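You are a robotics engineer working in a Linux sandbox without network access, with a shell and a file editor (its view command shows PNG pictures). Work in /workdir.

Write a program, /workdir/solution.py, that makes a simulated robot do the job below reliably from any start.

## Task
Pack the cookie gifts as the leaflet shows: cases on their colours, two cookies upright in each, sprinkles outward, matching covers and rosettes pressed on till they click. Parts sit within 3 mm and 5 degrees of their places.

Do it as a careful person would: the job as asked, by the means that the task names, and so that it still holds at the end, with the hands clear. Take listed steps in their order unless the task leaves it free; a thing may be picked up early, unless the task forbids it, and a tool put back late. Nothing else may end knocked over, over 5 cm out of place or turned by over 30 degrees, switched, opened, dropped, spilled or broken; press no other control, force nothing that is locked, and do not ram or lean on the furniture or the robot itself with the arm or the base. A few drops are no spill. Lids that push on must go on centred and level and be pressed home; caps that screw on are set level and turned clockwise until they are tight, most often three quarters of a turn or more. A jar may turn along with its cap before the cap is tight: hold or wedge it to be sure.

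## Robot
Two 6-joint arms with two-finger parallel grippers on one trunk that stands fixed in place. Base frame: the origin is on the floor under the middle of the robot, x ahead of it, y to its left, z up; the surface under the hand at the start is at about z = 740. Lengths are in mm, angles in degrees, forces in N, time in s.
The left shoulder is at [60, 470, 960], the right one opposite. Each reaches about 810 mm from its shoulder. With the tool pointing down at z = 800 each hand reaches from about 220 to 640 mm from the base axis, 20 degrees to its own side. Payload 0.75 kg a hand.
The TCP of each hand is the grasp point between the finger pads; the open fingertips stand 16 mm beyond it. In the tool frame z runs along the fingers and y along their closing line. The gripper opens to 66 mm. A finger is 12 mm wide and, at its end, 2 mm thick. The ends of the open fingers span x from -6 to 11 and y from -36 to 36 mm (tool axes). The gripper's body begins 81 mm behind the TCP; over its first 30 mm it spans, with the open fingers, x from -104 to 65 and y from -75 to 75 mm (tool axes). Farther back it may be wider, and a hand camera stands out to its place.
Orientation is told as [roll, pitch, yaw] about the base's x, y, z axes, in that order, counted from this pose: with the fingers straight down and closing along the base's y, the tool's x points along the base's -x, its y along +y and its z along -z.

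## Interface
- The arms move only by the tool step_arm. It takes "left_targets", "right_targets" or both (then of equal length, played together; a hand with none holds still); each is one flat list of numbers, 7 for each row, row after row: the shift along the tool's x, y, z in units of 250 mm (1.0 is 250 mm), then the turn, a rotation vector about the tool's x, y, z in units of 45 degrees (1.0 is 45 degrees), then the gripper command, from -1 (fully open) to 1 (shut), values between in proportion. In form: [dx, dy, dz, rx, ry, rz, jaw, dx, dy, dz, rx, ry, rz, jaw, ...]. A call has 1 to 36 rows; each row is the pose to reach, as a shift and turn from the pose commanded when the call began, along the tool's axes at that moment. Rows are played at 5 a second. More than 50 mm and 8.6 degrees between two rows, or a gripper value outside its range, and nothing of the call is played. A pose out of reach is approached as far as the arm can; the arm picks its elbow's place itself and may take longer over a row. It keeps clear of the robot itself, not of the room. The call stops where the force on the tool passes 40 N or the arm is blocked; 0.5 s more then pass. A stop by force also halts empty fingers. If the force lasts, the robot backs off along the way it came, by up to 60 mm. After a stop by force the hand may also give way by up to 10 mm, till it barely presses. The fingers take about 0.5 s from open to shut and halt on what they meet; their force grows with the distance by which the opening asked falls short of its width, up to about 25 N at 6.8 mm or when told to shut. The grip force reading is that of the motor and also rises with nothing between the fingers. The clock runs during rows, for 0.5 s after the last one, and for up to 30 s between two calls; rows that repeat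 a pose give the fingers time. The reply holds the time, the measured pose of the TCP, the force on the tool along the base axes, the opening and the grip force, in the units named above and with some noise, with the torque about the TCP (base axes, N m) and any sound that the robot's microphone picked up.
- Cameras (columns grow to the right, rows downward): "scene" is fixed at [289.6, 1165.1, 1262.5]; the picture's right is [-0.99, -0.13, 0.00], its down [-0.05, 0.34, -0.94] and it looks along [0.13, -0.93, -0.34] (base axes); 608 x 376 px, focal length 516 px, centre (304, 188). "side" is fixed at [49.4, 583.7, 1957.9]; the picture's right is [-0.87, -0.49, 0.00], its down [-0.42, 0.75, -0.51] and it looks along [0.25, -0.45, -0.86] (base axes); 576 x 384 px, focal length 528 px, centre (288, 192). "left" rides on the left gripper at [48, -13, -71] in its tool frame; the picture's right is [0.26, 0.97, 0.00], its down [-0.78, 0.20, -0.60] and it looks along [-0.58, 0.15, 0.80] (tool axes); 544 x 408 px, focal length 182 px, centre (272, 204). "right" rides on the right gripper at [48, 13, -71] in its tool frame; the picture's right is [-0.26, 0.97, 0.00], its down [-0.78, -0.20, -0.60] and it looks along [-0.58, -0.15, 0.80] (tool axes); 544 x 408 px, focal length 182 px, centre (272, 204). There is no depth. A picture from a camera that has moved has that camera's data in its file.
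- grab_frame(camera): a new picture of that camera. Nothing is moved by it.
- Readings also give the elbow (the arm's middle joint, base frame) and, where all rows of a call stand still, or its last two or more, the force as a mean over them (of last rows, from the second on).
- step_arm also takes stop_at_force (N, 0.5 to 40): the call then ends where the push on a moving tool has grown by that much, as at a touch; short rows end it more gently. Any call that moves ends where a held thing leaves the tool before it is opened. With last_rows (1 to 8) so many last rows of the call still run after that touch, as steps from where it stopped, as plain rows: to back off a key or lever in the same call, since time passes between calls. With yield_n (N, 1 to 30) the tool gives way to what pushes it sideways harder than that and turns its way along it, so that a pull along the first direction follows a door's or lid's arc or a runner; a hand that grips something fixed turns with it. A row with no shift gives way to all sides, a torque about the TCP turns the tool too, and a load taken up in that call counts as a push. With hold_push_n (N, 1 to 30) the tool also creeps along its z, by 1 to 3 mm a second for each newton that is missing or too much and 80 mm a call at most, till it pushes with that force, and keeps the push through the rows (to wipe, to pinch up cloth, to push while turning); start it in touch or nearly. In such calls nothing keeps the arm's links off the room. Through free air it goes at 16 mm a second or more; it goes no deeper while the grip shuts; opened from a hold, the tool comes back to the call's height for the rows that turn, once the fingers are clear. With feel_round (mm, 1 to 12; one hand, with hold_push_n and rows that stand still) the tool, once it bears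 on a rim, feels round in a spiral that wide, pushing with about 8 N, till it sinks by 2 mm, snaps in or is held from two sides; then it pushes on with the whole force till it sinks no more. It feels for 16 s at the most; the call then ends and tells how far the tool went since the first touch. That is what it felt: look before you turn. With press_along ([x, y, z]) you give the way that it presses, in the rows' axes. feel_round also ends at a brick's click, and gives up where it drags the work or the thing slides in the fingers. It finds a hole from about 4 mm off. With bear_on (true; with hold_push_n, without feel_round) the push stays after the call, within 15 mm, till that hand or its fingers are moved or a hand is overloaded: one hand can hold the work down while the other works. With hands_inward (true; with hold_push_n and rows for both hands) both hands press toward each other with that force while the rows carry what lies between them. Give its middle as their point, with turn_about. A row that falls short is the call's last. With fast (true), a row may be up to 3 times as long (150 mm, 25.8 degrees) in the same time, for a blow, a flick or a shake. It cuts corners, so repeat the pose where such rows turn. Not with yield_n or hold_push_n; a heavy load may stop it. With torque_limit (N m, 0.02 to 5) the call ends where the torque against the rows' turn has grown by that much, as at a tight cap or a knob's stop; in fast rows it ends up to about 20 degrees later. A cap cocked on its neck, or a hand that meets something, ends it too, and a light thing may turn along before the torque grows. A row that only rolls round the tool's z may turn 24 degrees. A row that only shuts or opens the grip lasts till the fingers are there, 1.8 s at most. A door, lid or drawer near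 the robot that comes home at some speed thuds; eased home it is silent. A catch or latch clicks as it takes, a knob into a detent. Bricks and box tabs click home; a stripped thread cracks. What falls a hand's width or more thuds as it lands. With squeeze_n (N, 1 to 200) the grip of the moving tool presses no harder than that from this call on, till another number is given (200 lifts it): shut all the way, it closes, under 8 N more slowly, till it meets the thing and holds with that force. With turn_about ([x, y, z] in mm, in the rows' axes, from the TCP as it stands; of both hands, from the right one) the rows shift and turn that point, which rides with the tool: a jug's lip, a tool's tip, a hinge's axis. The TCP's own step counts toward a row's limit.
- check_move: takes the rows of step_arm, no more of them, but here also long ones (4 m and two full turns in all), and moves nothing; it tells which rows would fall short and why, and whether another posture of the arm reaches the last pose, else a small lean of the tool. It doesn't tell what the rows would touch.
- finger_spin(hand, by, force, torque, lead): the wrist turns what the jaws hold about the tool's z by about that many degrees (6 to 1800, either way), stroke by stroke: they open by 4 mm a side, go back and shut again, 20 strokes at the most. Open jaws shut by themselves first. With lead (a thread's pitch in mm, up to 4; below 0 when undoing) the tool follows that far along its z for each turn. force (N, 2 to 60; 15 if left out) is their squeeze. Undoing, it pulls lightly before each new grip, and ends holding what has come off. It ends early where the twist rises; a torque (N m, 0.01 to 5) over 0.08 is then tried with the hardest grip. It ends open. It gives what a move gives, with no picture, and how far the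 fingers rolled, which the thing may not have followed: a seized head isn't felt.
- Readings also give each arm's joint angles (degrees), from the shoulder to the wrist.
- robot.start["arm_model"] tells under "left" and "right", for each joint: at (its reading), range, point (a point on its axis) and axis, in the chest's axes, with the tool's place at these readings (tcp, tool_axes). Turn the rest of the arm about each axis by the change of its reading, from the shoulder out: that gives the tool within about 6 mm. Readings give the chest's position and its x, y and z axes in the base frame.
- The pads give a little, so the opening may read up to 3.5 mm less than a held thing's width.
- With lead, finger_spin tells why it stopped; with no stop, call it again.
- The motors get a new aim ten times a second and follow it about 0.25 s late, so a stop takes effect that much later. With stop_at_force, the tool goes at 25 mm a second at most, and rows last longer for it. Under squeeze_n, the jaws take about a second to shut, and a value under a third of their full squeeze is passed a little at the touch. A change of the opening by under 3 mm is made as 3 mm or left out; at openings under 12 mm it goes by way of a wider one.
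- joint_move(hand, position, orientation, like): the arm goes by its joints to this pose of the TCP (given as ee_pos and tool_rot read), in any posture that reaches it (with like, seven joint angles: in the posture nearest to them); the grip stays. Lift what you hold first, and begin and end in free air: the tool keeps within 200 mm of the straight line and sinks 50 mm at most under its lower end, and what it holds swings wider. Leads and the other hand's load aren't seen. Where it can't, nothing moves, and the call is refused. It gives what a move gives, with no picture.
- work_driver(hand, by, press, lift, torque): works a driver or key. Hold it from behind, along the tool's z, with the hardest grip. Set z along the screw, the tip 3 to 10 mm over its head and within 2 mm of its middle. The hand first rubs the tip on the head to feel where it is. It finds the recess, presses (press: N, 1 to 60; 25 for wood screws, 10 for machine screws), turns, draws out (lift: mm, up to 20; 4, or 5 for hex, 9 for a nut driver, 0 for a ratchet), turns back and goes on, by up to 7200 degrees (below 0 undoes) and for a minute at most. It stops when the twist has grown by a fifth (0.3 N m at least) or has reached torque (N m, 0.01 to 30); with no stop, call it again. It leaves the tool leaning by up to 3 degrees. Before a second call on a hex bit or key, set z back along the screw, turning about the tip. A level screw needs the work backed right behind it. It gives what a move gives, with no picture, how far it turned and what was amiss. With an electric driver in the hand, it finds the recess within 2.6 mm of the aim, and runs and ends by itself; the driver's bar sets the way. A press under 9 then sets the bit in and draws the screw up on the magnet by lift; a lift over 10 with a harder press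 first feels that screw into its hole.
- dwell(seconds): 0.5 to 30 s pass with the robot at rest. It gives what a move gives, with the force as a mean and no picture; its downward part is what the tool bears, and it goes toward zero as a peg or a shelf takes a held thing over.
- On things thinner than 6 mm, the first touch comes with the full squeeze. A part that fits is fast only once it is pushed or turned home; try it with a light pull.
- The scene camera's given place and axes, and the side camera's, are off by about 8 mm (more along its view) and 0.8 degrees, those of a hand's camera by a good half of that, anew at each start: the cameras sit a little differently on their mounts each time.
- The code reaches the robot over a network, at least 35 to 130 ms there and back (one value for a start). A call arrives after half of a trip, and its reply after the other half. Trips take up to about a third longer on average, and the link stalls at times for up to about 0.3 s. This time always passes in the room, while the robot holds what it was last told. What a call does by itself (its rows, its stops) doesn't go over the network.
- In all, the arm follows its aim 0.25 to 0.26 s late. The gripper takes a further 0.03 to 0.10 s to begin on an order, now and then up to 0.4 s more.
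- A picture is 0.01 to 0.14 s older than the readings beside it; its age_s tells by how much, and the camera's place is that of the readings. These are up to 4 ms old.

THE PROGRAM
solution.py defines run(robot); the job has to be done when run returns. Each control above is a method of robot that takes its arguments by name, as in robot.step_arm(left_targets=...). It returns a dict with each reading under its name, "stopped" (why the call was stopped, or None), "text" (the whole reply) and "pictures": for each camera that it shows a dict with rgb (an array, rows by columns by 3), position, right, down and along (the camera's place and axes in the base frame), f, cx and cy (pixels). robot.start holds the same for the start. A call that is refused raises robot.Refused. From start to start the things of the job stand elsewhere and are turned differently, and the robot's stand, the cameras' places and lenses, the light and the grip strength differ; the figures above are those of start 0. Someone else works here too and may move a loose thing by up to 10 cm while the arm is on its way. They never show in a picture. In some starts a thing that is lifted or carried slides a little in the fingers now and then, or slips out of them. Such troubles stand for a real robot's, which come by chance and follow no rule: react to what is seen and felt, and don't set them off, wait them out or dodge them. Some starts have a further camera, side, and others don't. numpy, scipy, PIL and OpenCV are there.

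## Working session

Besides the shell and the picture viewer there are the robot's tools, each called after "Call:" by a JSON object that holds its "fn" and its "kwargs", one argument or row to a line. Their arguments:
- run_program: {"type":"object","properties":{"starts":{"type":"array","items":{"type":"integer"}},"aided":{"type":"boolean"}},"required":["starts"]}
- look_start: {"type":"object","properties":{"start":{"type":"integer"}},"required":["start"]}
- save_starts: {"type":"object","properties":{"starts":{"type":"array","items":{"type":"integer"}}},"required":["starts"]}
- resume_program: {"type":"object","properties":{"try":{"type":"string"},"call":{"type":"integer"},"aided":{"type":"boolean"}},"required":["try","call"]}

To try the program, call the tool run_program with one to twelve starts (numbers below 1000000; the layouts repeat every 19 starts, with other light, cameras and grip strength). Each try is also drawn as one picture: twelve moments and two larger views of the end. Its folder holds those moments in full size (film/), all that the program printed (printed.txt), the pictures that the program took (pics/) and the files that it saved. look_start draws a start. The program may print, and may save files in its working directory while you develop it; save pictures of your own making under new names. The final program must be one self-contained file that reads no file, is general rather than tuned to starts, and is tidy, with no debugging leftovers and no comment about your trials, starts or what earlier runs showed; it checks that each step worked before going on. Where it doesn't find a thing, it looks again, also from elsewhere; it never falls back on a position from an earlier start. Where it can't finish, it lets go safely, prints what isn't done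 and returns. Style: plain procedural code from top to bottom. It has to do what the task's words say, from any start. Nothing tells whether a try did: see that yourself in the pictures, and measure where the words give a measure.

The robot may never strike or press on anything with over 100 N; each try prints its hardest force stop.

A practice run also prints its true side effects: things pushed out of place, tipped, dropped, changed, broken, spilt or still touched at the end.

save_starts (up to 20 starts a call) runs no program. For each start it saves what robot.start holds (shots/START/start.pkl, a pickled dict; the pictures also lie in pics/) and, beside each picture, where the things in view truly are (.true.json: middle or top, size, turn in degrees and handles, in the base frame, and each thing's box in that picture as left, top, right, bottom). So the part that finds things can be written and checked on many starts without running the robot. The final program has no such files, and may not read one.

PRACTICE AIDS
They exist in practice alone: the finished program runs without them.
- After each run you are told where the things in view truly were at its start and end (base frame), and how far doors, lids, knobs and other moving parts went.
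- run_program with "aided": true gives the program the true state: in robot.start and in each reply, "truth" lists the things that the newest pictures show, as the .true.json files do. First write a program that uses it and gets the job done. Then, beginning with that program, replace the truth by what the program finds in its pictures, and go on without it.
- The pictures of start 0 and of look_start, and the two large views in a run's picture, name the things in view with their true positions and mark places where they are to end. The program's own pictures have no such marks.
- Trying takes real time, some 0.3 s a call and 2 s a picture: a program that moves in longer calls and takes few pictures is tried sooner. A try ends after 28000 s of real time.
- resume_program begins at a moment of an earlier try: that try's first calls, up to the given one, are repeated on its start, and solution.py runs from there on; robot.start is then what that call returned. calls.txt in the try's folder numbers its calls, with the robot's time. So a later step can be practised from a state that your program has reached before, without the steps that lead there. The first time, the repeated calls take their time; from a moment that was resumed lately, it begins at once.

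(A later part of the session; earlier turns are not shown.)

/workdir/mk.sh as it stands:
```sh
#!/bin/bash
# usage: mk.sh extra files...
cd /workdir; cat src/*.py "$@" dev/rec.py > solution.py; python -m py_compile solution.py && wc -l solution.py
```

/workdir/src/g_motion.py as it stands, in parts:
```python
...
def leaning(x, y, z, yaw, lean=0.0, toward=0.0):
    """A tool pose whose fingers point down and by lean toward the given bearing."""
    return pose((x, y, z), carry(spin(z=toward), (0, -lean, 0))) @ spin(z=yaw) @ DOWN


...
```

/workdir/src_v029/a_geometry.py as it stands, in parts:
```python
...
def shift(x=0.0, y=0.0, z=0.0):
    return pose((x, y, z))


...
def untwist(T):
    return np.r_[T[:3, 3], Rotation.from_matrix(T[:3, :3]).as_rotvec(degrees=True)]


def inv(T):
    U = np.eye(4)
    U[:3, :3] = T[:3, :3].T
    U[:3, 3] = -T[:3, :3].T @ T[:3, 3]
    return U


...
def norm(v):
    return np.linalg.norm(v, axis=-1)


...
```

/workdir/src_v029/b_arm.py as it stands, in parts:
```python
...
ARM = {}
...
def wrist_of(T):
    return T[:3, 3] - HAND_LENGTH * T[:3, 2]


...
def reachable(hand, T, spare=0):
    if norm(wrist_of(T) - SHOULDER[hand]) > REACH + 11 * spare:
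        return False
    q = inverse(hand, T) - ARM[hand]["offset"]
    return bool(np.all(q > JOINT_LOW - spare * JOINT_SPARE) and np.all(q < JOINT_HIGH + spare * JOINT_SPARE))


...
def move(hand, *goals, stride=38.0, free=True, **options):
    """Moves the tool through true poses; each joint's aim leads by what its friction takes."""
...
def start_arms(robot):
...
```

View /workdir/tmp/a.png

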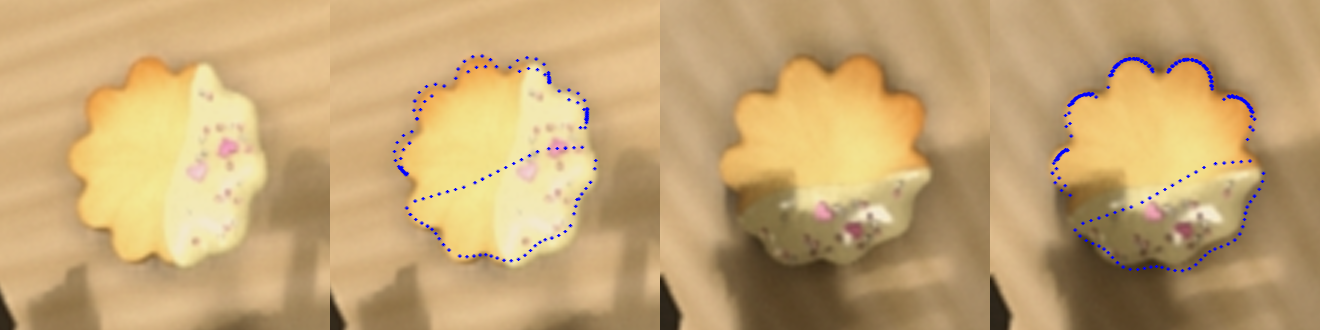

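```bash
cd /workdir && cat > dev/x13.py <<'E'

def run(robot):
    start_arms(robot); park_l=leaning(260,490,1000,0); move('left',park_l); move('right',leaning(380,-200,900,0)); hand='right'
    for toward in (0,40,-40):
      for x,y in ((320,0),(320,-100),(320,-220),(320,-400),(380,-50)):
        out=[]
        for yaw in (0,180,90):
            res='ok'
            for lean in range(8,70,4):
                T=leaning(x,y,775,toward+yaw,lean,toward)@shift(z=-55)
                if not reachable(hand,T): res='unr%d'%lean; break
                row=np.r_[untwist(inv(ARM[hand]['aim'])@T)/np.repeat([250,45],3),-1]
                t=robot.check_move(right_targets=row.tolist())['text']
                if "body" in t: res='%d w%s r%.0f'%(lean,wrist_of(T).round().astype(int).tolist(),norm(wrist_of(T)[:2])); break
            out.append(res)
        print(toward,x,y,out)
E
./mk.sh dev/x13.py
```

```text
2055 solution.py
```

Call:
{"fn": "run_program", "kwargs": {
  "starts": [0],
  "aided": true
}}

```text
start 0: the program ran to its end; ended at 35 s after 434 calls; force stops 0; side effects: none; picture: runs/031_start0/film.png
truly, at the start (base frame, mm): gift display stand middle [485.0, -20.0, 758.0], turned -90.0 degrees; pink cookie case middle [310.0, -136.0, 760.0], turned 87.0 degrees; gift cookie middle [459.0, 210.0, 780.0], turned -90.0 degrees; gift cookie middle [459.0, -250.0, 780.0], turned -90.0 degrees; red cookie case middle [583.0, -55.0, 760.0], turned -116.0 degrees; gift cookie middle [495.0, 210.0, 780.0], turned -90.0 degrees; gift cookie middle [495.0, -250.0, 780.0], turned -90.0 degrees; teal cookie case middle [387.0, 66.0, 760.0], turned -29.0 degrees; gift cookie middle [531.0, 210.0, 780.0], turned -90.0 degrees; gift cookie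 middle [531.0, -250.0, 780.0], turned -90.0 degrees; pink striped cover middle [592.0, -382.0, 774.0], turned -45.0 degrees; gold rosette middle [628.0, 270.0, 755.0], turned -71.0 degrees; red striped cover middle [345.0, -309.0, 774.0], turned -42.0 degrees; gold rosette middle [334.0, 349.0, 755.0], turned 25.0 degrees; teal striped cover middle [317.0, -407.0, 774.0], turned -73.0 degrees; gold rosette middle [377.0, 269.0, 755.0], turned 8.0 degrees
truly, at the end (base frame, mm): gift display stand middle [485.0, -20.0, 758.0], turned -90.0 degrees; pink cookie case middle [310.0, -136.0, 760.0], turned 87.0 degrees; gift cookie middle [459.0, 210.0, 780.0], turned -90.0 degrees; gift cookie middle [459.0, -250.0, 780.0], turned -90.0 degrees; red cookie case middle [583.0, -55.0, 760.0], turned -116.0 degrees; gift cookie middle [495.0, 210.0, 780.0], turned -90.0 degrees; gift cookie middle [495.0, -250.0, 780.0], turned -90.0 degrees; teal cookie case middle [387.0, 66.0, 760.0], turned -29.0 degrees; gift cookie middle [531.0, 210.0, 780.0], turned -90.0 degrees; gift cookie middle [531.0, -250.0, 780.0], turned -90.0 degrees; pink striped cover middle [592.0, -382.0, 774.0], turned -45.0 degrees; gold rosette middle [628.0, 270.0, 755.0], turned -71.0 degrees; red striped cover middle [345.0, -309.0, 774.0], turned -42.0 degrees; gold rosette middle [334.0, 349.0, 755.0], turned 25.0 degrees; teal striped cover middle [317.0, -407.0, 774.0], turned -73.0 degrees; gold rosette middle [377.0, 269.0, 755.0], turned 8.0 degrees
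0 320 0 ['48 w[131, 0, 945] r131', '64 w[91, 0, 887] r91', '40 w[156, 0, 970] r156']
0 320 -100 ['48 w[131, -100, 945] r165', '56 w[109, -100, 917] r148', '40 w[156, -100, 970] r186']
0 320 -220 ['48 w[131, -220, 945] r256', 'ok', '40 w[156, -220, 970] r270']
0 320 -400 ['unr36', 'unr8', 'unr36']
0 380 -50 ['64 w[151, -50, 887] r159', 'ok', '64 w[151, -50, 887] r159']
40 320 0 ['unr48', 'unr48', 'unr48']
40 320 -100 ['unr40', 'unr8', 'unr40']
40 320 -220 ['unr24', 'unr8', 'unr24']
40 320 -400 ['unr44', '32 w[217, -487, 991] r533', 'unr24']
40 380 -50 ['unr40', 'unr8', 'unr40']
-40 320 0 ['unr44', '40 w[195, 105, 970] r221', 'unr44']
-40 320 -100 ['60 w[151, 42, 902] r157', '40 w[195, 5, 970] r195', '64 w[145, 47, 887] r152']
-40 320 -220 ['60 w[151, -78, 902] r170', '40 w[195, -115, 970] r226', '64 w[145, -73, 887] r162']
-40 320 -400 ['unr48', '40 w[195, -295, 970] r353', '64 w[145, -253, 887] r291']
-40 380 -50 ['unr60', 'unr60', 'unr60']
```

```bash
cd /workdir && wc -l src/*.py && cat mk.sh && cat dev/rec.py && cat dev/ed.py && cat src/a_geometry.py src/b_arm.py
```

```text
   83 src/a_geometry.py
  207 src/b_arm.py
  216 src/c_shapes.py
  196 src/d_vision.py
  101 src/e_search.py
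  238 src/f_scene.py
  262 src/g_motion.py
  120 src/h_survey.py
  359 src/i_handling.py
  213 src/j_task.py
 1995 total
#!/bin/bash
# usage: mk.sh extra files...
cd /workdir; cat src/*.py "$@" dev/rec.py > solution.py; python -m py_compile solution.py && wc -l solution.py


# ======== development wrapper
import pickle as _pk, copy as _cp, time as _tm, builtins as _bi, traceback as _tb
_LOG=[]; _SNAP={}; _TXT=[]
def say(*a): _TXT.append('[%d] '%len(_LOG)+' '.join(str(x) for x in a))
class _Rec:
    def __init__(s,r): s._r=r; s.start=r.start; s.Refused=r.Refused
    def __getattr__(s,n):
        def f(**kw):
            try: r=getattr(s._r,n)(**kw)
            except s.Refused as e:
                _LOG.append((n,kw,{'refused':str(e)})); raise
            d={k:v for k,v in r.items() if k!='pictures'}; d['pictures']={c:{k:v for k,v in p.items() if k!='rgb'} for c,p in r.get('pictures',{}).items()}
            _LOG.append((n,kw,d))
            if 'truth' in r: ROBOT['truth']=r['truth']
            return r
        return f
def snap(tag):
    _SNAP[len(_LOG)]=(tag,_pk.dumps({k:globals()[k] for k in STATE_NAMES if k in globals()}))
STATE_NAMES=['ARM','THINGS','WORK']
_main=run; _FITS=[]; _look=look; _best=best_fit
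def look(h): v=_look(h); v['n']=len(_LOG); v['width']=ARM[h]['width']; return v
def best_fit(views,thing,starts,*a,**k):
    f=_best(views,thing,starts,*a,**k); v=views[-1]
    if len(views)==1 and 'pose' in f: _FITS.append(dict(n=v['n'],name=thing['name'],kind=thing['kind'],colour=thing['colour'],held='held' in thing,base=thing['base'],pose=f['pose'],start=thing['pose'],score=f['score'],
        view=dict(hand=v['hand'],q=v['q'],width=v['width'],camera=view_camera(v),tool=view_tool(v),gain=ARM[v['hand']]['gain']),things={t['name']:(t['pose'],t['base']) for t in THINGS.values()}))
    return f
def reshape(t): t['shape']=globals()[t['kind']+'_shape'](*([t['colour']] if t['colour'] else []))
def run(robot):
    np.set_printoptions(precision=2,suppress=True,linewidth=200)
    ROBOT['truth']=robot.start.get('truth')
    try: _main(_Rec(robot))
    except Exception: print(_tb.format_exc()[-400:])
    finally:
        st={k:v for k,v in robot.start.items() if k!='pictures'}; st['pictures']={c:{k:v for k,v in p.items() if k!='rgb'} for c,p in robot.start.get('pictures',{}).items()}
        _pk.dump(dict(start=st,log=_LOG,snap=_SNAP,fits=_FITS),open('log.pkl','wb')); open('say.txt','w').write('\n'.join(_TXT)+'\n')
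def truth(thing, base):
    if not ROBOT.get('truth'): return
    def one(t):
        ts=[u for u in ROBOT['truth'] if t['kind'] in u['name'].split()[-1] and (t['colour'] or '') in u['name']]
        return min(ts,key=lambda u:norm(np.array(u['centre'][:2])-t['pose'][:2,3])) if ts else None
    a,b=one(thing),one(base)
    if a and b: say('     true', carry(inv(level(*b['centre'],b['yaw'])),a['centre']).round(1), 'yaw %.1f tilt %s'%(wrap(a['yaw']-b['yaw'],180),a['tilt']))
def sub(p,*pairs):
    p='/workdir/src/'+[f for f in __import__('os').listdir('/workdir/src') if f.startswith(p)][0]; s=open(p).read()
    for a,b in zip(pairs[::2],pairs[1::2]):
        assert s.count(a)==1,(p,a,s.count(a)); s=s.replace(a,b)
    open(p,'w').write(s)
def cut(p,a,b,new):
    p='/workdir/src/'+[f for f in __import__('os').listdir('/workdir/src') if f.startswith(p)][0]
    s=open(p).read(); i=s.index(a); j=s.index(b,i) if b else len(s); open(p,'w').write(s[:i]+new+s[j:])
"""Packs three cookie gifts: cases, cookies, covers and rosettes, in the leaflet's order.

Lengths are in mm and angles in degrees. A pose is a 4 x 4 matrix in the base frame.
"""
import contextlib
import itertools

import cv2
import numpy as np
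from scipy.spatial import ConvexHull
from scipy.spatial.transform import Rotation


# ---------------------------------------------------------------- geometry

def pose(position=(0, 0, 0), turn=(0, 0, 0)):
    """The pose with this position and this rotation vector."""
    T = np.eye(4)
    T[:3, :3] = cv2.Rodrigues(np.radians(np.array(turn, float)))[0]
    T[:3, 3] = position
    return T


def shift(x=0.0, y=0.0, z=0.0):
    return pose((x, y, z))


def spin(x=0.0, y=0.0, z=0.0):
    return pose(turn=(x, y, z))


def twist(step):
    return pose(step[:3], step[3:6])


def untwist(T):
    return np.r_[T[:3, 3], Rotation.from_matrix(T[:3, :3]).as_rotvec(degrees=True)]


def inv(T):
    U = np.eye(4)
    U[:3, :3] = T[:3, :3].T
    U[:3, 3] = -T[:3, :3].T @ T[:3, 3]
    return U


def carry(T, points):
    return np.asarray(points, float) @ T[:3, :3].T + T[:3, 3]


def norm(v):
    return np.linalg.norm(v, axis=-1)


def unit(v):
    return v / (norm(v)[..., None] + 1e-12)


def apart(A, B):
    """Distance and angle between two poses."""
    d = untwist(inv(A) @ B)
    return norm(d[:3]), norm(d[3:])


def yaw_of(T):
    return np.degrees(np.arctan2(T[1, 0], T[0, 0]))


def tilt_of(T):
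    return np.degrees(np.arccos(np.clip(T[2, 2], -1, 1)))


def level(x, y, z, yaw):
    return pose((x, y, z), (0, 0, yaw))


def wrap(angle, period=360):
    return (angle + period / 2) % period - period / 2


def numeric_jacobian(function, x, step=0.01):
    value = function(x)
    return value, np.array([(function(x + step * e) - value) / step for e in np.eye(len(x))]).T


# ---------------------------------------------------------------- arms

HANDS = ("left", "right")
SIDE = {"left": 1.0, "right": -1.0}
SHOULDER = {hand: np.array([60.0, 470.0 * SIDE[hand], 960.0]) for hand in HANDS}
UPPER_ARM, ELBOW_BEND = np.hypot(60, 300), np.degrees(np.arctan2(60, 300))
FOREARM, HAND_LENGTH = 300.0, 199.7
REACH = 594.0                                       # shoulder to wrist, with some bend left
JOINT_LOW = np.array([-135, -100, 15, -110, 12, -158])
JOINT_HIGH = np.array([135, 68, 172, 110, 121, 158])
JOINT_SPARE = np.array([20, 2, 4, 25, 8, 14])       # what plans leave unused of each joint's range
DOWN = spin(y=180)                                  # fingers down, closing along the base's y
OPEN = 66.0
SOFTNESS = 0.15                                     # degrees that a joint gives for each N m

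ROBOT = {}
ARM = {}


class Trouble(Exception):
    """A step that did not work out."""


def forward(hand, q):
    """The tool's pose at these joint angles."""
    upper = shift(*SHOULDER[hand]) @ spin(z=q[0]) @ spin(y=q[1])
    wrist = upper @ pose((60, 0, 300), (0, q[2], 0)) @ pose((0, 0, FOREARM), (0, 0, q[3]))
    return wrist @ spin(y=q[4]) @ pose((0, 0, HAND_LENGTH), (0, 0, q[5]))


def wrist_of(T):
    return T[:3, 3] - HAND_LENGTH * T[:3, 2]


def inverse(hand, T):
    """The joint angles for a pose; the arm is taken as straight if it is too far."""
    d = wrist_of(T) - SHOULDER[hand]
    span = min(norm(d), UPPER_ARM + FOREARM - 0.01)
    bend = np.arccos((span ** 2 - UPPER_ARM ** 2 - FOREARM ** 2) / (2 * UPPER_ARM * FOREARM))
    rise = np.arccos((UPPER_ARM ** 2 + span ** 2 - FOREARM ** 2) / (2 * UPPER_ARM * span))
    q = np.degrees([np.arctan2(d[1], d[0]), np.arctan2(norm(d[:2]), d[2]) - rise, bend])
    q += [0, -ELBOW_BEND, ELBOW_BEND]
    M = inv(spin(z=q[0]) @ spin(y=q[1] + q[2])) @ T
    wrist = [np.arctan2(M[1, 2], M[0, 2]), np.arccos(np.clip(M[2, 2], -1, 1)), np.arctan2(M[2, 1], -M[2, 0])]
    return np.r_[q, np.degrees(wrist)]


def reachable(hand, T, spare=0):
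    if norm(wrist_of(T) - SHOULDER[hand]) > REACH + 11 * spare:
        return False
    q = inverse(hand, T) - ARM[hand]["offset"]
    return bool(np.all(q > JOINT_LOW - spare * JOINT_SPARE) and np.all(q < JOINT_HIGH + spare * JOINT_SPARE))


def take_readings(reply):
    ROBOT["heard"] += str(reply.get("heard", ""))
    for hand in HANDS:
        T = shift(*reply[hand + "_ee_pos"])
        T[:3, :3] = Rotation.from_euler("xyz", reply[hand + "_tool_rot"], degrees=True).as_matrix()
        ARM[hand].update(q=inverse(hand, T @ DOWN), width=float(reply[hand + "_width"]),
                         grip=float(reply[hand + "_grip_force"]))
    return reply


def tool_pose(hand):
    """Where the tool truly is: the motors' readings with the calibrated offsets."""
    return forward(hand, ARM[hand]["q"] + ARM[hand]["offset"])


def joint_lag(hand, q):
    """By how much an aim has to lead each joint: for its load, and for its friction."""
    upper, fore = np.sin(np.radians([q[1] + ELBOW_BEND, q[1] + q[2]]))
    out = np.sin(np.radians(q[1] + q[2] + q[4]))
    load = upper + 0.8 * fore + 0.15 * out
    sag = np.array([0.0, -0.85 * load, -0.43 * fore, 0.0, 0.45 * out, 0.0])
    return sag + ARM[hand]["sag"], np.array([0.12, 0.06 + 0.54 * abs(load), 0.37, 0.07, 0.17, 0.13])


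def restate_aim(hand):
    """Commands the present pose outright, so that the pose that rows count from is known."""
    arm = ARM[hand]
    T = forward(hand, arm["q"] + joint_lag(hand, arm["q"])[0])
    angles = Rotation.from_matrix((T @ DOWN)[:3, :3]).as_euler("xyz", degrees=True)
    take_readings(ROBOT["link"].joint_move(hand=hand, position=T[:3, 3].tolist(), orientation=angles.tolist()))
    arm["aim"] = T


def play(hand, aims, **options):
    """Plays joint aims as rows of step_arm. Returns the last reply."""
    arm = ARM[hand]
    poses, last = [], inverse(hand, arm["aim"])
    for q in aims:
        far, turned = apart(forward(hand, last), forward(hand, q))
        parts = int(max(far / 46, turned / 8.0)) + 1
        poses += [forward(hand, last + (q - last) * (k + 1) / parts) for k in range(parts)]
        last = q
    for first in range(0, len(poses), 36):
        batch = poses[first:first + 36]
        rows = [np.r_[untwist(inv(arm["aim"]) @ T) / np.repeat([250, 45], 3), 1 - 2 * arm["jaw"] / OPEN]
                for T in batch]
        reply = take_readings(ROBOT["link"].step_arm(**{hand + "_targets": np.ravel(rows).tolist()}, **options))
        arm["aim"] = batch[-1]
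        if reply["stopped"]:
            arm["aim"] = forward(hand, arm["q"])
            restate_aim(hand)
            raise Trouble(reply["stopped"])
        if "short by" in reply["text"]:
            say('SHORT', reply['text'][reply['text'].find('short by') - 60:][:100])  #dbg
            restate_aim(hand)
    return reply


def path_to(hand, start, goal, stride):
    """Joint angles along a straight line of the wrist, slow at both ends."""
    A, B = forward(hand, start), forward(hand, goal)
    far, turned = apart(A, B)
    count = int(1.25 * max(far / stride, max(turned, abs(goal[5] - start[5])) / 7.0)) + 1
    path = []
    for t in np.arange(1, count + 1) / count:
        t = (t + t * t * (3 - 2 * t)) / 2
        axis = unit(A[:3, 2] * (1 - t) + B[:3, 2] * t)
        across = unit(np.cross([0.0, 1.0, 0.0], axis))
        T = np.eye(4)
        T[:3] = np.c_[across, np.cross(axis, across), axis,
                      wrist_of(A) * (1 - t) + wrist_of(B) * t + HAND_LENGTH * axis]
        path.append(np.r_[inverse(hand, T)[:5], start[5] * (1 - t) + goal[5] * t])
    return path


def path_through(hand, goals, stride):
    path = [ARM[hand]["q"]]
    for goal in goals:
        path += path_to(hand, path[-1], inverse(hand, goal) - ARM[hand]["offset"], stride)
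    return path


def move(hand, *goals, stride=38.0, free=True, **options):
    """Moves the tool through true poses; each joint's aim leads by what its friction takes."""
    if free and not reachable(hand, goals[-1], spare=1):
        raise Trouble("a pose is out of reach")
    arm, path, aims = ARM[hand], path_through(hand, goals, stride), []
    way, last = np.zeros(6), path[0]
    for q in path[1:]:
        moving = abs(q - last) > 0.05
        way, last = np.where(moving, np.sign(q - last), way), np.where(moving, q, last)
        sag, friction = joint_lag(hand, q)
        aims.append(q + sag + way * friction)
    reply = play(hand, aims + aims[-1:], **options)
    if free:
        short = path[-1] - arm["q"]
        arm["sag"] += 0.12 * short * (way * (path[-1] - path[0]) > 0.5) * (abs(short) < 1.0)
    return reply


def settle(hand, goal, point, tolerance=0.5):
    """Brings a point of the tool to its place in the goal pose. The wrist, which sticks least, does the rest."""
    arm = ARM[hand]

    def miss(q):
        T = forward(hand, q + arm["offset"])
        return np.r_[carry(goal, point) - carry(T, point), 0.5 * untwist(goal @ inv(T))[5]]

    for _ in range(3):
        move(hand, goal, stride=10)
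        if norm(miss(arm["q"])[:2]) < 2.5 and abs(miss(arm["q"])[2]) < 1.5:
            break
    aim = np.r_[(arm["q"] + joint_lag(hand, arm["q"])[0])[:3], inverse(hand, arm["aim"])[3:]]
    for attempt in range(4):
        error, slopes = numeric_jacobian(lambda q: miss(q)[[0, 1, 3]], arm["q"])
        if norm(error) < tolerance and attempt > 0:
            break
        step = np.clip(-np.linalg.solve(slopes[:, 3:], error), -1.5, 1.5)
        sag, friction = (part[3:] for part in joint_lag(hand, arm["q"]))
        lead = aim[3:] - arm["q"][3:] - sag
        slack = np.sign(step) * np.clip(np.sign(step) * lead, friction, friction + 0.25)
        aim[3:] = arm["q"][3:] + sag + step + np.where(abs(step) > 0.08, slack, 0)
        play(hand, [aim, aim])
    return miss(arm["q"])[:3]


def relax(hand):
    """Takes the aim back to where the tool is, so that it pushes no more."""
    play(hand, [ARM[hand]["q"] + joint_lag(hand, ARM[hand]["q"])[0]])


def set_jaw(hand, opening, **options):
    ARM[hand]["jaw"] = float(np.clip(opening, 0, OPEN))
    return play(hand, [inverse(hand, ARM[hand]["aim"])], **options)


def start_arms(robot):
    ROBOT.update(link=robot, heard="", upset=False)
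    for hand in HANDS:
        ARM[hand] = dict(offset=np.zeros(6), sag=np.zeros(6), gain=np.ones(3), jaw=OPEN)
    take_readings(robot.start)
    for hand in HANDS:
        ARM[hand]["given_mount"] = inv(tool_pose(hand)) @ camera_pose(robot.start["pictures"][hand])
        ARM[hand]["mount"] = ARM[hand]["given_mount"]
        restate_aim(hand)


def camera_pose(picture):
    T = shift(*picture["position"])
    T[:3, :3] = Rotation.from_matrix(np.c_[picture["right"], picture["down"], picture["along"]]).as_matrix()
    return T
```

```bash
cd /workdir && cat src/c_shapes.py src/d_vision.py
```

```text
# ---------------------------------------------------------------- what the things look like
# A shape has edge points, convex solids that hide what is behind them, and coloured patches
# on its top. Its origin is the middle of its underside, and x is its long axis.

COLOURS = ("pink", "red", "teal")
TABLE_Z, BOARD_Z = 740.0, 748.0
BOARD_SIZE = (340.0, 860.0)
POCKET_X = {"pink": -92.0, "red": 0.0, "teal": 92.0}
POCKET_FLOOR, STAND_TOP = 12.0, 19.8
CASE_LEDGE, CASE_DIVIDER, CASE_TOP, SLOT_Y, SLOT_FLOOR = 16.1, 19.5, 24.0, 13.5, 3.0
CASE_LIP, COVER_TOP = (64.9, 45.3), 47.5
COOKIE_RADIUS, RACK_PITCH = 27.0, 36.0
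# Where cookies stand. In a case, their sprinkles face its wall.
SLOTS = {"rack": [shift(0, slot * RACK_PITCH, 5) for slot in (-1, 0, 1)],
         "case": [spin(z=turn) @ shift(0, SLOT_Y, SLOT_FLOOR) for turn in (0, 180)]}
# A cookie that has fallen is called a disc; this is the cookie's frame in the disc's.
LYING = shift(-COOKIE_RADIUS, 0, 4) @ spin(y=90) @ spin(z=-90)

# How red, green and blue rise across an edge toward its inner side; "any" takes every change.
CONTRAST = {"white": (0, .5, .5), "dark": (-.33, -.33, -.33), "wood": (.8, 0, -.8), "teal": (-1, .6, .4),
            "red": (1, -1, 0), "pink": (.2, -1, .8), "gold": (.5, 0, -1), "icing": (-.4, .4, .7),
            "any": (0, 0, 0)}


def line(a, b, inward, contrast, spacing=3.5):
    a, b = np.array(a, float), np.array(b, float)
    count = max(2, round(norm(b - a) / spacing))
    return [np.r_[a + (b - a) * (k + 0.7) / (count + 0.4), unit(b - a), inward, CONTRAST[contrast]]
            for k in range(count)]


def rectangle(length, width, z, contrast, inward=1, x=0.0, y=0.0, spacing=3.5):
    a, b, edges = length / 2, width / 2, []
    for s in (-1, 1):
        edges += line((x - a, y + s * b, z), (x + a, y + s * b, z), (0, -s * inward, 0), contrast, spacing)
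        edges += line((x + s * a, y - b, z), (x + s * a, y + b, z), (-s * inward, 0, 0), contrast, spacing)
    return edges


def circle(radius, z, contrast, count):
    rays = [np.array([np.cos(a), np.sin(a), 0]) for a in np.arange(count) * 2 * np.pi / count]
    return [np.r_[radius * r + (0, 0, z), -r[1], r[0], 0, -r, CONTRAST[contrast]] for r in rays]


def rounded(place, radius, angles, contrast):
    """Points of a surface that curves about the place's y; they are edges only where seen at a graze."""
    rays = [(place @ spin(y=-angle))[:3, 0] for angle in angles]
    return [np.r_[place[:3, 3] + radius * ray, 0, 0, 0, -ray, CONTRAST[contrast]] for ray in rays]


def box(length, width, bottom, top, x=0.0, y=0.0):
    return np.array(list(itertools.product((x - length / 2, x + length / 2), (y - width / 2, y + width / 2),
                                           (bottom, top))))


def walls(outer, inner, bottom, top, x=0.0):
    thick, middle = np.subtract(outer, inner) / 2, np.add(outer, inner) / 4
    return ([box(outer[0], thick[1], bottom, top, x, s * middle[1]) for s in (-1, 1)]
            + [box(thick[0], outer[1], bottom, top, x + s * middle[0]) for s in (-1, 1)])


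def patches(colour, z, xs, ys):
    return [(colour, z, x, y) for x in xs for y in ys]


def shape(edges, solids=(), marks=(), period=180):
    edges = np.array(edges)
    corners = np.concatenate([edges[:, :3], *solids])
    planes = [np.resize(np.unique(ConvexHull(s).equations.round(6), axis=0), (12, 4)) for s in solids]
    return dict(points=edges[:, :3], along=edges[:, 3:6], inward=edges[:, 6:9], contrast=edges[:, 9:],
                solids=np.reshape(planes, (-1, 12, 4)), patches=marks, period=period,
                low=corners.min(0), high=corners.max(0))


def board_shape():
    return shape(rectangle(*BOARD_SIZE, 0, "wood", spacing=10), [box(*BOARD_SIZE, -8, 0)])


def stand_shape():
    edges = rectangle(290, 84, STAND_TOP, "any", spacing=6) + rectangle(290, 84, 0, "dark", spacing=6)
    solids, marks = [box(290, 84, 0, POCKET_FLOOR)], []
    for colour, x in POCKET_X.items():
        edges += rectangle(73.1, 53.4, STAND_TOP, "any", x=x, spacing=4.5)
        edges += rectangle(70.6, 51, POCKET_FLOOR + 0.7, colour, x=x, spacing=4.5)
        solids += walls((106, 84), (73.1, 53.4), 0, STAND_TOP, x)
        marks += patches(colour, 14, (x - 30, x, x + 30), (-20, 0, 20))
        marks += patches("wood", STAND_TOP, (x - 43, x, x + 43), (-33, 33))
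    return shape(edges, solids, marks, 360)


def case_shape(colour):
    body, lip, hollow = (70.7, 50.8), CASE_LIP, (58, 38.1)
    edges = rectangle(*lip, CASE_TOP, "white") + rectangle(*hollow, CASE_TOP, "white", -1)
    edges += rectangle(*body, CASE_LEDGE, "any", spacing=5) + rectangle(*body, 0, "any", spacing=5)
    for s in (-1, 1):
        edges += line((-27, 7.9 * s, CASE_DIVIDER), (27, 7.9 * s, CASE_DIVIDER), (0, -s, 0), "white")
        for t in (-1, 1):
            corner = (s * body[0] / 2, t * body[1] / 2)
            edges += line((*corner, 0), (*corner, CASE_LEDGE), (-s, -t, 0), "any", 5)
    solids = walls(body, hollow, 0, CASE_LEDGE) + walls(lip, hollow, 0, CASE_TOP)
    solids += [box(58, 15.8, 0, CASE_DIVIDER), box(58, 38, 0, SLOT_FLOOR)]
    xs = (-24, -12, 0, 12, 24)
    marks = patches("white", 20, xs, (-4, 4)) + patches("white", 24, xs, (-21, 21))
    marks += patches("white", 24, (-31, 31), (-14, 0, 14)) + patches(colour, 20, xs, (-13.5, 13.5))
    marks += patches(colour, 17, xs, (-24.5, 24.5)) + patches(colour, 17, (-34.5, 34.5), (-14, 0, 14))
    return shape(edges, solids, marks)


def cover_shape(colour):
    a, b, rim = 35.5, 25.6, 8.6
    edges = circle(3, COVER_TOP + 4.5, "white", 10)
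    for s in (-1, 1):
        edges += line((-a, 6 * s, COVER_TOP), (a, 6 * s, COVER_TOP), (0, -s, 0), colour)
        edges += line((s * a, -6, COVER_TOP), (s * a, 6, COVER_TOP), (-s, 0, 0), "any", 2)
        for z, up in ((0, 1), (rim, -1)):
            edges += line((-a, s * b, z), (a, s * b, z), (0, 0, up), colour, 4.5)
        for t in (-1, 1):
            edges += line((s * a, 6 * t, rim), (s * a, 6 * t, COVER_TOP), (0, -t, 0), colour)
            for z, up in ((0, 1), (rim, -1)):
                edges += line((s * a, 7 * t, z), (s * a, b * t, z), (0, 0, up), colour)
    xs = (-31, -22, -13, 13, 22, 31)
    marks = patches(colour, 46, xs, (-3, 0, 3)) + patches("not " + colour, 46, xs, (-12, 12))
    marks += patches("white", 50, (0,), (-1, 0, 1))
    return shape(edges, [box(2 * a, 2 * b, 0, COVER_TOP)], marks)


def rack_shape(full=False):
    edges = rectangle(80, 110, 20, "any", spacing=5) + rectangle(80, 110, 0, "dark", spacing=5)
    marks = []
    for y in (-RACK_PITCH, 0, RACK_PITCH):
        edges += rectangle(56, 10, 20, "dark", y=y)
        marks += patches("icing", 50, (-16, -8, 0, 8, 16), (y,)) if full else []
        marks += patches("wood", 20, (-35, 35), (y - 12, y + 12))
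    return shape(edges, [box(80, 110, 0, 20)], marks)


def cookie_outline(frame):
    """Edges and solids of a cookie: five plain lobes below, five iced ones on top, its sprinkles toward +y."""
    middle, edges = frame @ shift(0, -1, COOKIE_RADIUS), []
    for lobe in (middle @ spin(y=around) @ shift(22.8) for around in range(18, 163, 36)):
        for y in (-2.1, -0.7, 0.7, 2.1):
            edges += rounded(lobe @ shift(y=y), 6.1, range(-70, 71, 10), "any")
        for rim in (lobe @ spin(y=angle) @ shift(6.1, y) for angle in range(-75, 76, 25) for y in (-3, 3)):
            edges.append(np.r_[rim[:3, 3], rim[:3, 2], -rim[:3, 0], CONTRAST["any"]])
    for around in range(196, 345, 4):
        wave = np.radians(10 * (around - 270))
        rim = middle @ spin(y=around) @ pose((26.5 + 1.1 * np.cos(wave), 0, 0), (0, 22 * np.sin(wave), 0)) @ spin(x=90)
        edges += rounded(rim @ shift(z=-3), 0.8, range(-90, 0, 10), "any")
        edges += rounded(rim @ shift(z=2.7), 0.8, range(0, 91, 10), "any")
    for y in (-3.2, 3.7):
        border = carry(middle, [(-26, y, 3.8), (-14, y, 1.2), (8, y, 6), (26, y, 6.5)])
        edges += [e for a, b in zip(border, border[1:]) for e in line(a, b, frame[:3, 2], "icing", 2.5)]
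    solids = [carry(middle @ spin(x=90), [e[:3] for z in (-half, half) for e in circle(radius, z, "any", 10)])
              for radius, half in ((26, 1.8), (22.5, 2.7))]
    return edges, solids


def cookie_shape():
    marks = patches("icing", 50, (-16, -8, 0, 8, 16), (-2, 0.5)) + patches("not icing", 50, (-12, 0, 12), (-12, 10))
    return shape(*cookie_outline(np.eye(4)), marks)


def disc_shape():
    marks = patches("icing", 7, (10,), (-20, -10, 0, 10, 20)) + patches("icing", 7, (17,), (-14, -5, 5, 14))
    marks += patches("icing", 7, (23,), (-6, 0, 6)) + patches("gold", 7, (-2,), (-22, -8, 8, 22))
    marks += patches("gold", 7, (-14,), (-17, 0, 17)) + patches("gold", 7, (-23,), (0,))
    for x, y, *_ in circle(33, 0, "any", 14):
        marks.append(("not icing" if x > 0 else "not gold", 5, x, y))
    return shape(*cookie_outline(LYING), marks, 360)


def cookie_end_shape(side):
    """The end of a cookie at this side of its x, where an iced lobe stands over a plain one."""
    edges = []
    for around, radius, contrast in ((18, 22.4, "wood"), (-18, 20.3 if side > 0 else 23.1, "icing")):
        for y in np.linspace(-3, 1, 6):
            lobe = level(0, y, COOKIE_RADIUS, 90 - 90 * side) @ spin(y=around) @ shift(radius)
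            edges += rounded(lobe, 6.1, range(-70, 71, 10), contrast)
    return shape(edges)


def rosette_shape():
    edges = circle(4, 14, "any", 14)
    for turn in range(0, 360, 45):
        for y in (-2.8, -0.9, 0.9, 2.8):
            edges += rounded(spin(z=turn) @ shift(15.4, y, 8), 2.6, range(-60, 61, 10), "gold")
        for s in (-1, 1):
            edges += line(*carry(spin(z=turn), [(15, 3.75 * s, 8), (18, 3.75 * s, 8), (0, -s, 0)]), "gold")
    hull = [e[:3] for e in circle(14, 0, "any", 5) + circle(12, 13.5, "any", 5)]
    marks = [("gold", 8, *e[:2]) for e in circle(12, 0, "any", 12) + circle(7, 0, "any", 6)]
    marks += [("not gold", 4, *e[:2]) for e in circle(24, 0, "any", 12)]
    return shape(edges, [np.array(hull)], marks, 45)


FINGER_EDGES = (((8.39, 0.21, 16.39), (2.96, 0.08, 16.15), (0, 0, -1)),
                ((-2.87, 0.48, 12.15), (-21.48, 5.62, -39.94), (1, 0, 0)),
                ((9.16, 4.53, 11.36), (16.2, 19.17, -22.88), (-1, 0, 0)),
                ((8.27, 0.71, -21.99), (9.45, 6.65, -40.72), (1, 0, 0)),
                ((1.77, 6.15, -55.92), (12.71, 7.67, -55.52), (0, 0, -1)),
                ((-18.6, 7.77, -59.09), (-18.65, 7.8, -63.67), (1, 0, 0)))
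FINGER_HULL = np.array([(-3.5, -0.3, 17), (9.5, -0.3, 17), (-3.5, 3.5, 17), (9.5, 3.5, 17),
                        (-34, 7, -66), (22, 7, -66), (-34, 44, -66), (29, 44, -66), (-9, 0.2, -22), (9, 0.2, -22)])
TIPS = shift(3, 0, 16)                              # the middle between the fingertips, in the tool's frame


def fingers_shape(width):
    """Both fingers at this opening, in the tool's frame."""
    edges, solids = [], []
    for s in (-1, 1):
        flip, half = np.array([1, s, 1]), np.array([0, width / 2, 0])
        for a, b, inward in FINGER_EDGES:
            edges += line((a + half) * flip, (b + half) * flip, inward, "dark", 1.2)
        solids.append((FINGER_HULL + half) * flip)
    return shape(edges), shape(edges, solids)["solids"]


# ---------------------------------------------------------------- fitting shapes to pictures

BOARD_COLOUR = np.array([200.0, 165.0, 120.0])


def look(hand):
    """A new view from this hand's camera."""
    arm = ARM[hand]
    picture = ROBOT["link"].grab_frame(camera=hand)["pictures"][hand]
    return dict(hand=hand, q=arm["q"],
                image=np.asarray(picture["rgb"], np.float32) * arm["gain"].astype(np.float32),
                focal=picture["f"], centre=np.array([picture["cx"], picture["cy"]]) - 0.5,
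                fingers=fingers_shape(arm["width"]))


def view_tool(view):
    return forward(view["hand"], view["q"] + ARM[view["hand"]]["offset"])


def view_camera(view):
    return view_tool(view) @ ARM[view["hand"]]["mount"]


def project(view, points):
    return points[..., :2] / np.maximum(points[..., 2:], 1e-3) * view["focal"] + view["centre"]


def in_picture(view, points, margin=3):
    pixels = project(view, points)
    size = np.array(view["image"].shape[1::-1])
    return (points[..., 2] > 15) & np.all((pixels > margin) & (pixels < size - 1 - margin), -1)


def hidden(points, solids):
    """Which points (camera frame) lie behind one of the solids (planes in the camera frame)."""
    slope = np.tensordot(points, solids[..., :3], (1, 2))
    reach = -(solids[..., 3] + 0.1) / np.where(abs(slope) < 1e-9, 1e-9, slope)
    enter = np.where(slope < 0, reach, 0).max(2, initial=0)
    leave = np.where(slope < 0, 1, reach).min(2, initial=1)
    return (enter < leave).any(1)


def blockers(view, things):
    """The solids of the fingers and of these things, in the view's camera frame."""
    camera = view_camera(view)
    return np.concatenate([view["fingers"][1] @ ARM[view["hand"]]["mount"]]
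                          + [t["shape"]["solids"] @ inv(t["pose"]) @ camera for t in things])


def finger_mask(view):
    if "mask" not in view:
        height, width = view["image"].shape[:2]
        grid = np.stack(np.meshgrid(np.arange(1.5, width, 4), np.arange(1.5, height, 4)), -1)
        rays = np.c_[(grid.reshape(-1, 2) - view["centre"]) / view["focal"], np.ones(grid.size // 2)]
        mask = hidden(rays * 500, blockers(view, [])).reshape(grid.shape[:2])
        view["mask"] = cv2.resize(mask.astype(np.float32), (width, height))
    return view["mask"]


def sample(image, pixels):
    pixels = pixels.astype(np.float32)
    return cv2.remap(image, pixels[..., 0], pixels[..., 1], cv2.INTER_LINEAR, borderMode=cv2.BORDER_REPLICATE)


def outline(view, form, seen, solids):
    """The visible edge points of a shape at a pose in the camera frame: numbers, pixels, normals."""
    points = carry(seen, form["points"])
    along, inward = form["along"] @ seen[:3, :3].T, form["inward"] @ seen[:3, :3].T
    smooth = ~along.any(1)
    along[smooth] = np.cross(inward[smooth], unit(points[smooth]))
    ids = np.flatnonzero(in_picture(view, points) & (~smooth | (abs(np.sum(inward * unit(points), 1)) < 0.09)))
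    ids = ids[~hidden(points[ids], np.concatenate([solids, form["solids"] @ inv(seen)]))]
    pixels = project(view, points[ids])
    along, inward = (project(view, points[ids] + 0.1 * way[ids]) - pixels for way in (along, inward))
    normals = unit(along[:, ::-1] * (-1, 1))
    return ids, pixels, normals * np.where(np.sum(inward * normals, 1) < 0, -1, 1)[:, None]


def find_edges(view, contrast, pixels, normals, radius):
    """How far along each normal the best matching edge lies; NaN where there is none."""
    step = max(0.5, radius / 16)
    count = int(round(radius / step)) + 2
    offsets = np.arange(-count, count + 1) * step
    spots = pixels[:, None] + offsets[:, None] * normals[:, None]
    across = normals[:, None, ::-1] * (-1, 1) * max(1, step)
    values = sum(sample(view["image"], spots + k * across) for k in (-1, 0, 1)) / 3
    change = values[:, 4:] - values[:, :-4]
    strength = np.where(contrast.any(1)[:, None], np.sum(change * contrast[:, None], 2), 0.58 * norm(change))
    strength /= values.mean((1, 2))[:, None] + 25
    if radius > 12 and view.get("masked", True):
        covered = sample(finger_mask(view), spots)
        strength *= (covered[:, 4:] + covered[:, :-4]) < 0.01
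    low, mid, high, offsets = strength[:, :-2], strength[:, 1:-1], strength[:, 2:], offsets[3:-3]
    peaks = np.where((mid > low) & (mid >= high) & (mid > 0.06), np.minimum(mid, 0.35), 0)
    best = np.arange(len(pixels)), np.argmax(peaks * np.exp(-0.85 * (offsets / radius) ** 2), 1)
    between = (low[best] - high[best]) / np.minimum(low[best] - 2 * mid[best] + high[best], -1e-9)
    return np.where(peaks[best] > 0, offsets[best[1]] + 0.5 * step * between, np.nan)


def match(view, form, seen, solids, radius):
    """Edge offsets of a shape (pixels), and how they change with a twist of the shape."""
    ids, pixels, normals = outline(view, form, seen, solids)
    if not len(ids):
        return np.zeros(0), np.zeros((0, 6))
    points = carry(seen, form["points"][ids])
    pull = np.c_[normals, -np.sum(normals * points[:, :2], 1) / points[:, 2]] * view["focal"] / points[:, 2:]
    pull = pull @ seen[:3, :3]
    return (find_edges(view, form["contrast"][ids], pixels, normals, radius),
            np.c_[pull, np.radians(np.cross(form["points"][ids], pull))])


def adjust(sightings, poses_of, spread, radii, x=None):
    """Fits the unknowns x (expected 0, give or take spread) to the edges in the pictures.

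    sightings lists (view, shape, hiding solids); poses_of(x) gives each shape's pose in its camera's
    frame. Returns x, its covariance, and for each sighting how many edge points fit and are in view.
    """
    x = np.zeros(len(spread)) if x is None else x.copy()
    prior = np.diag(1 / np.square(spread))
    for radius in radii:
        poses = np.array(poses_of(x))
        steps = np.array([np.linalg.inv(poses) @ poses_of(x + 0.01 * e) for e in np.eye(len(x))])
        chain = np.concatenate([steps[..., :3, 3], np.degrees(steps[..., [2, 0, 1], [1, 2, 0]])], -1) / 0.01
        found = [match(view, form, seen, solids, radius) for (view, form, solids), seen in zip(sightings, poses)]
        offsets = np.concatenate([f[0] for f in found])
        slopes = np.concatenate([f[1] @ chain[:, k].T for k, f in enumerate(found)])
        good, step = ~np.isnan(offsets), np.zeros(len(x))
        for scale in radius * np.array([0.6, 0.4, 0.25, 0.18]):
            rest = offsets[good] - slopes[good] @ step
            weighed = slopes[good].T / (1 + (rest / scale) ** 2) ** 2 / (2.5 * scale) ** 2
            information = weighed @ slopes[good] + prior
            step = np.linalg.solve(information, weighed @ offsets[good] - prior @ x)
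        x += step
    fits = [(np.sum(abs(f[0] - f[1] @ chain[:, k].T @ step) < 1.0), len(f[0])) for k, f in enumerate(found)]
    return x, np.linalg.inv(information), np.array(fits)


# ---------------------------------------------------------------- calibration

def calibrate_mount(hand, views):
    """Finds the camera's true place on the hand from the fingers, which stand out in the mean of all views."""
    view = dict(views[0], image=np.mean([v["image"] for v in views], 0), masked=False)
    form, given = view["fingers"][0], ARM[hand]["given_mount"]
    spread = np.array([3, 3, 6, 0.35, 0.35, 0.35])
    sighting, results = [(view, form, form["solids"])], []
    for start in itertools.product((-4, 0, 4), (-4, 0, 4), (-12, -4, 4, 12), (0,), (0,), (0,)):
        x, _, fits = adjust(sighting, lambda x: [inv(given @ twist(x))], spread, (24, 12, 6, 3, 2.5),
                            np.array(start, float))
        results.append((fits[0, 0], list(x)))
    ARM[hand]["mount"] = ARM[hand]["finger_mount"] = given @ twist(max(results)[1])
    say('mount', max(results)[0], np.round(max(results)[1], 1))  #dbg


def nudged(thing, step):
    """The thing's pose after a small step in its free directions."""
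    full = np.zeros(6)
    full[thing["free"]] = step
    return thing["pose"] @ twist(full)


def calibrate_arms(views, things, radii, slack):
    """Fits the joint offsets of both arms and the poses of these things to all views at once."""
    arm_spread = np.array([1.5, 1.5, 1.5, 3, 3, 3, 0.3, 0.3, 0.3, 0.15, 0.15, 0.15])
    spread = np.concatenate([arm_spread, arm_spread] + [np.array(slack)[t["free"]] for t in things])
    cuts = np.cumsum([12, 12] + [len(t["free"]) for t in things])[:-1]
    sightings = [(v, t["shape"], blockers(v, [o for o in things if o is not t])) for v in views for t in things]

    def poses_of(x):
        parts = np.split(x, cuts)
        arms = dict(zip(HANDS, parts))
        places = [nudged(t, step) for t, step in zip(things, parts[2:])]
        cameras = [forward(v["hand"], v["q"] + arms[v["hand"]][:6]) @ ARM[v["hand"]]["finger_mount"]
                   @ twist(arms[v["hand"]][6:]) for v in views]
        return [inv(camera) @ place for camera in cameras for place in places]

    x = np.zeros(len(spread))
    for k, hand in enumerate(HANDS):
        x[12 * k:12 * k + 12] = np.r_[ARM[hand]["offset"], untwist(inv(ARM[hand]["finger_mount"]) @ ARM[hand]["mount"])]
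    x, _, fits = adjust(sightings, poses_of, spread, radii, x)
    parts = np.split(x, cuts)
    for hand, part in zip(HANDS, parts):
        ARM[hand].update(offset=part[:6], mount=ARM[hand]["finger_mount"] @ twist(part[6:]))
    for thing, step in zip(things, parts[2:]):
        thing["pose"] = nudged(thing, step)
    return fits.reshape(len(views), len(things), 2)


def board_colour(view, board):
    """The colour of the board's lit parts in this view."""
    grid = np.stack(np.meshgrid(np.arange(-160, 161, 8), np.arange(-420, 421, 8), 0), -1).reshape(-1, 3)
    points = carry(inv(view_camera(view)) @ board["pose"], grid)
    pixels = project(view, points[in_picture(view, points)])[None]
    colours = sample(view["image"], pixels)[0][sample(finger_mask(view), pixels)[0] < 0.01]
    return np.median(colours[colours[:, 0] >= np.percentile(colours[:, 0], 40)], 0)
```

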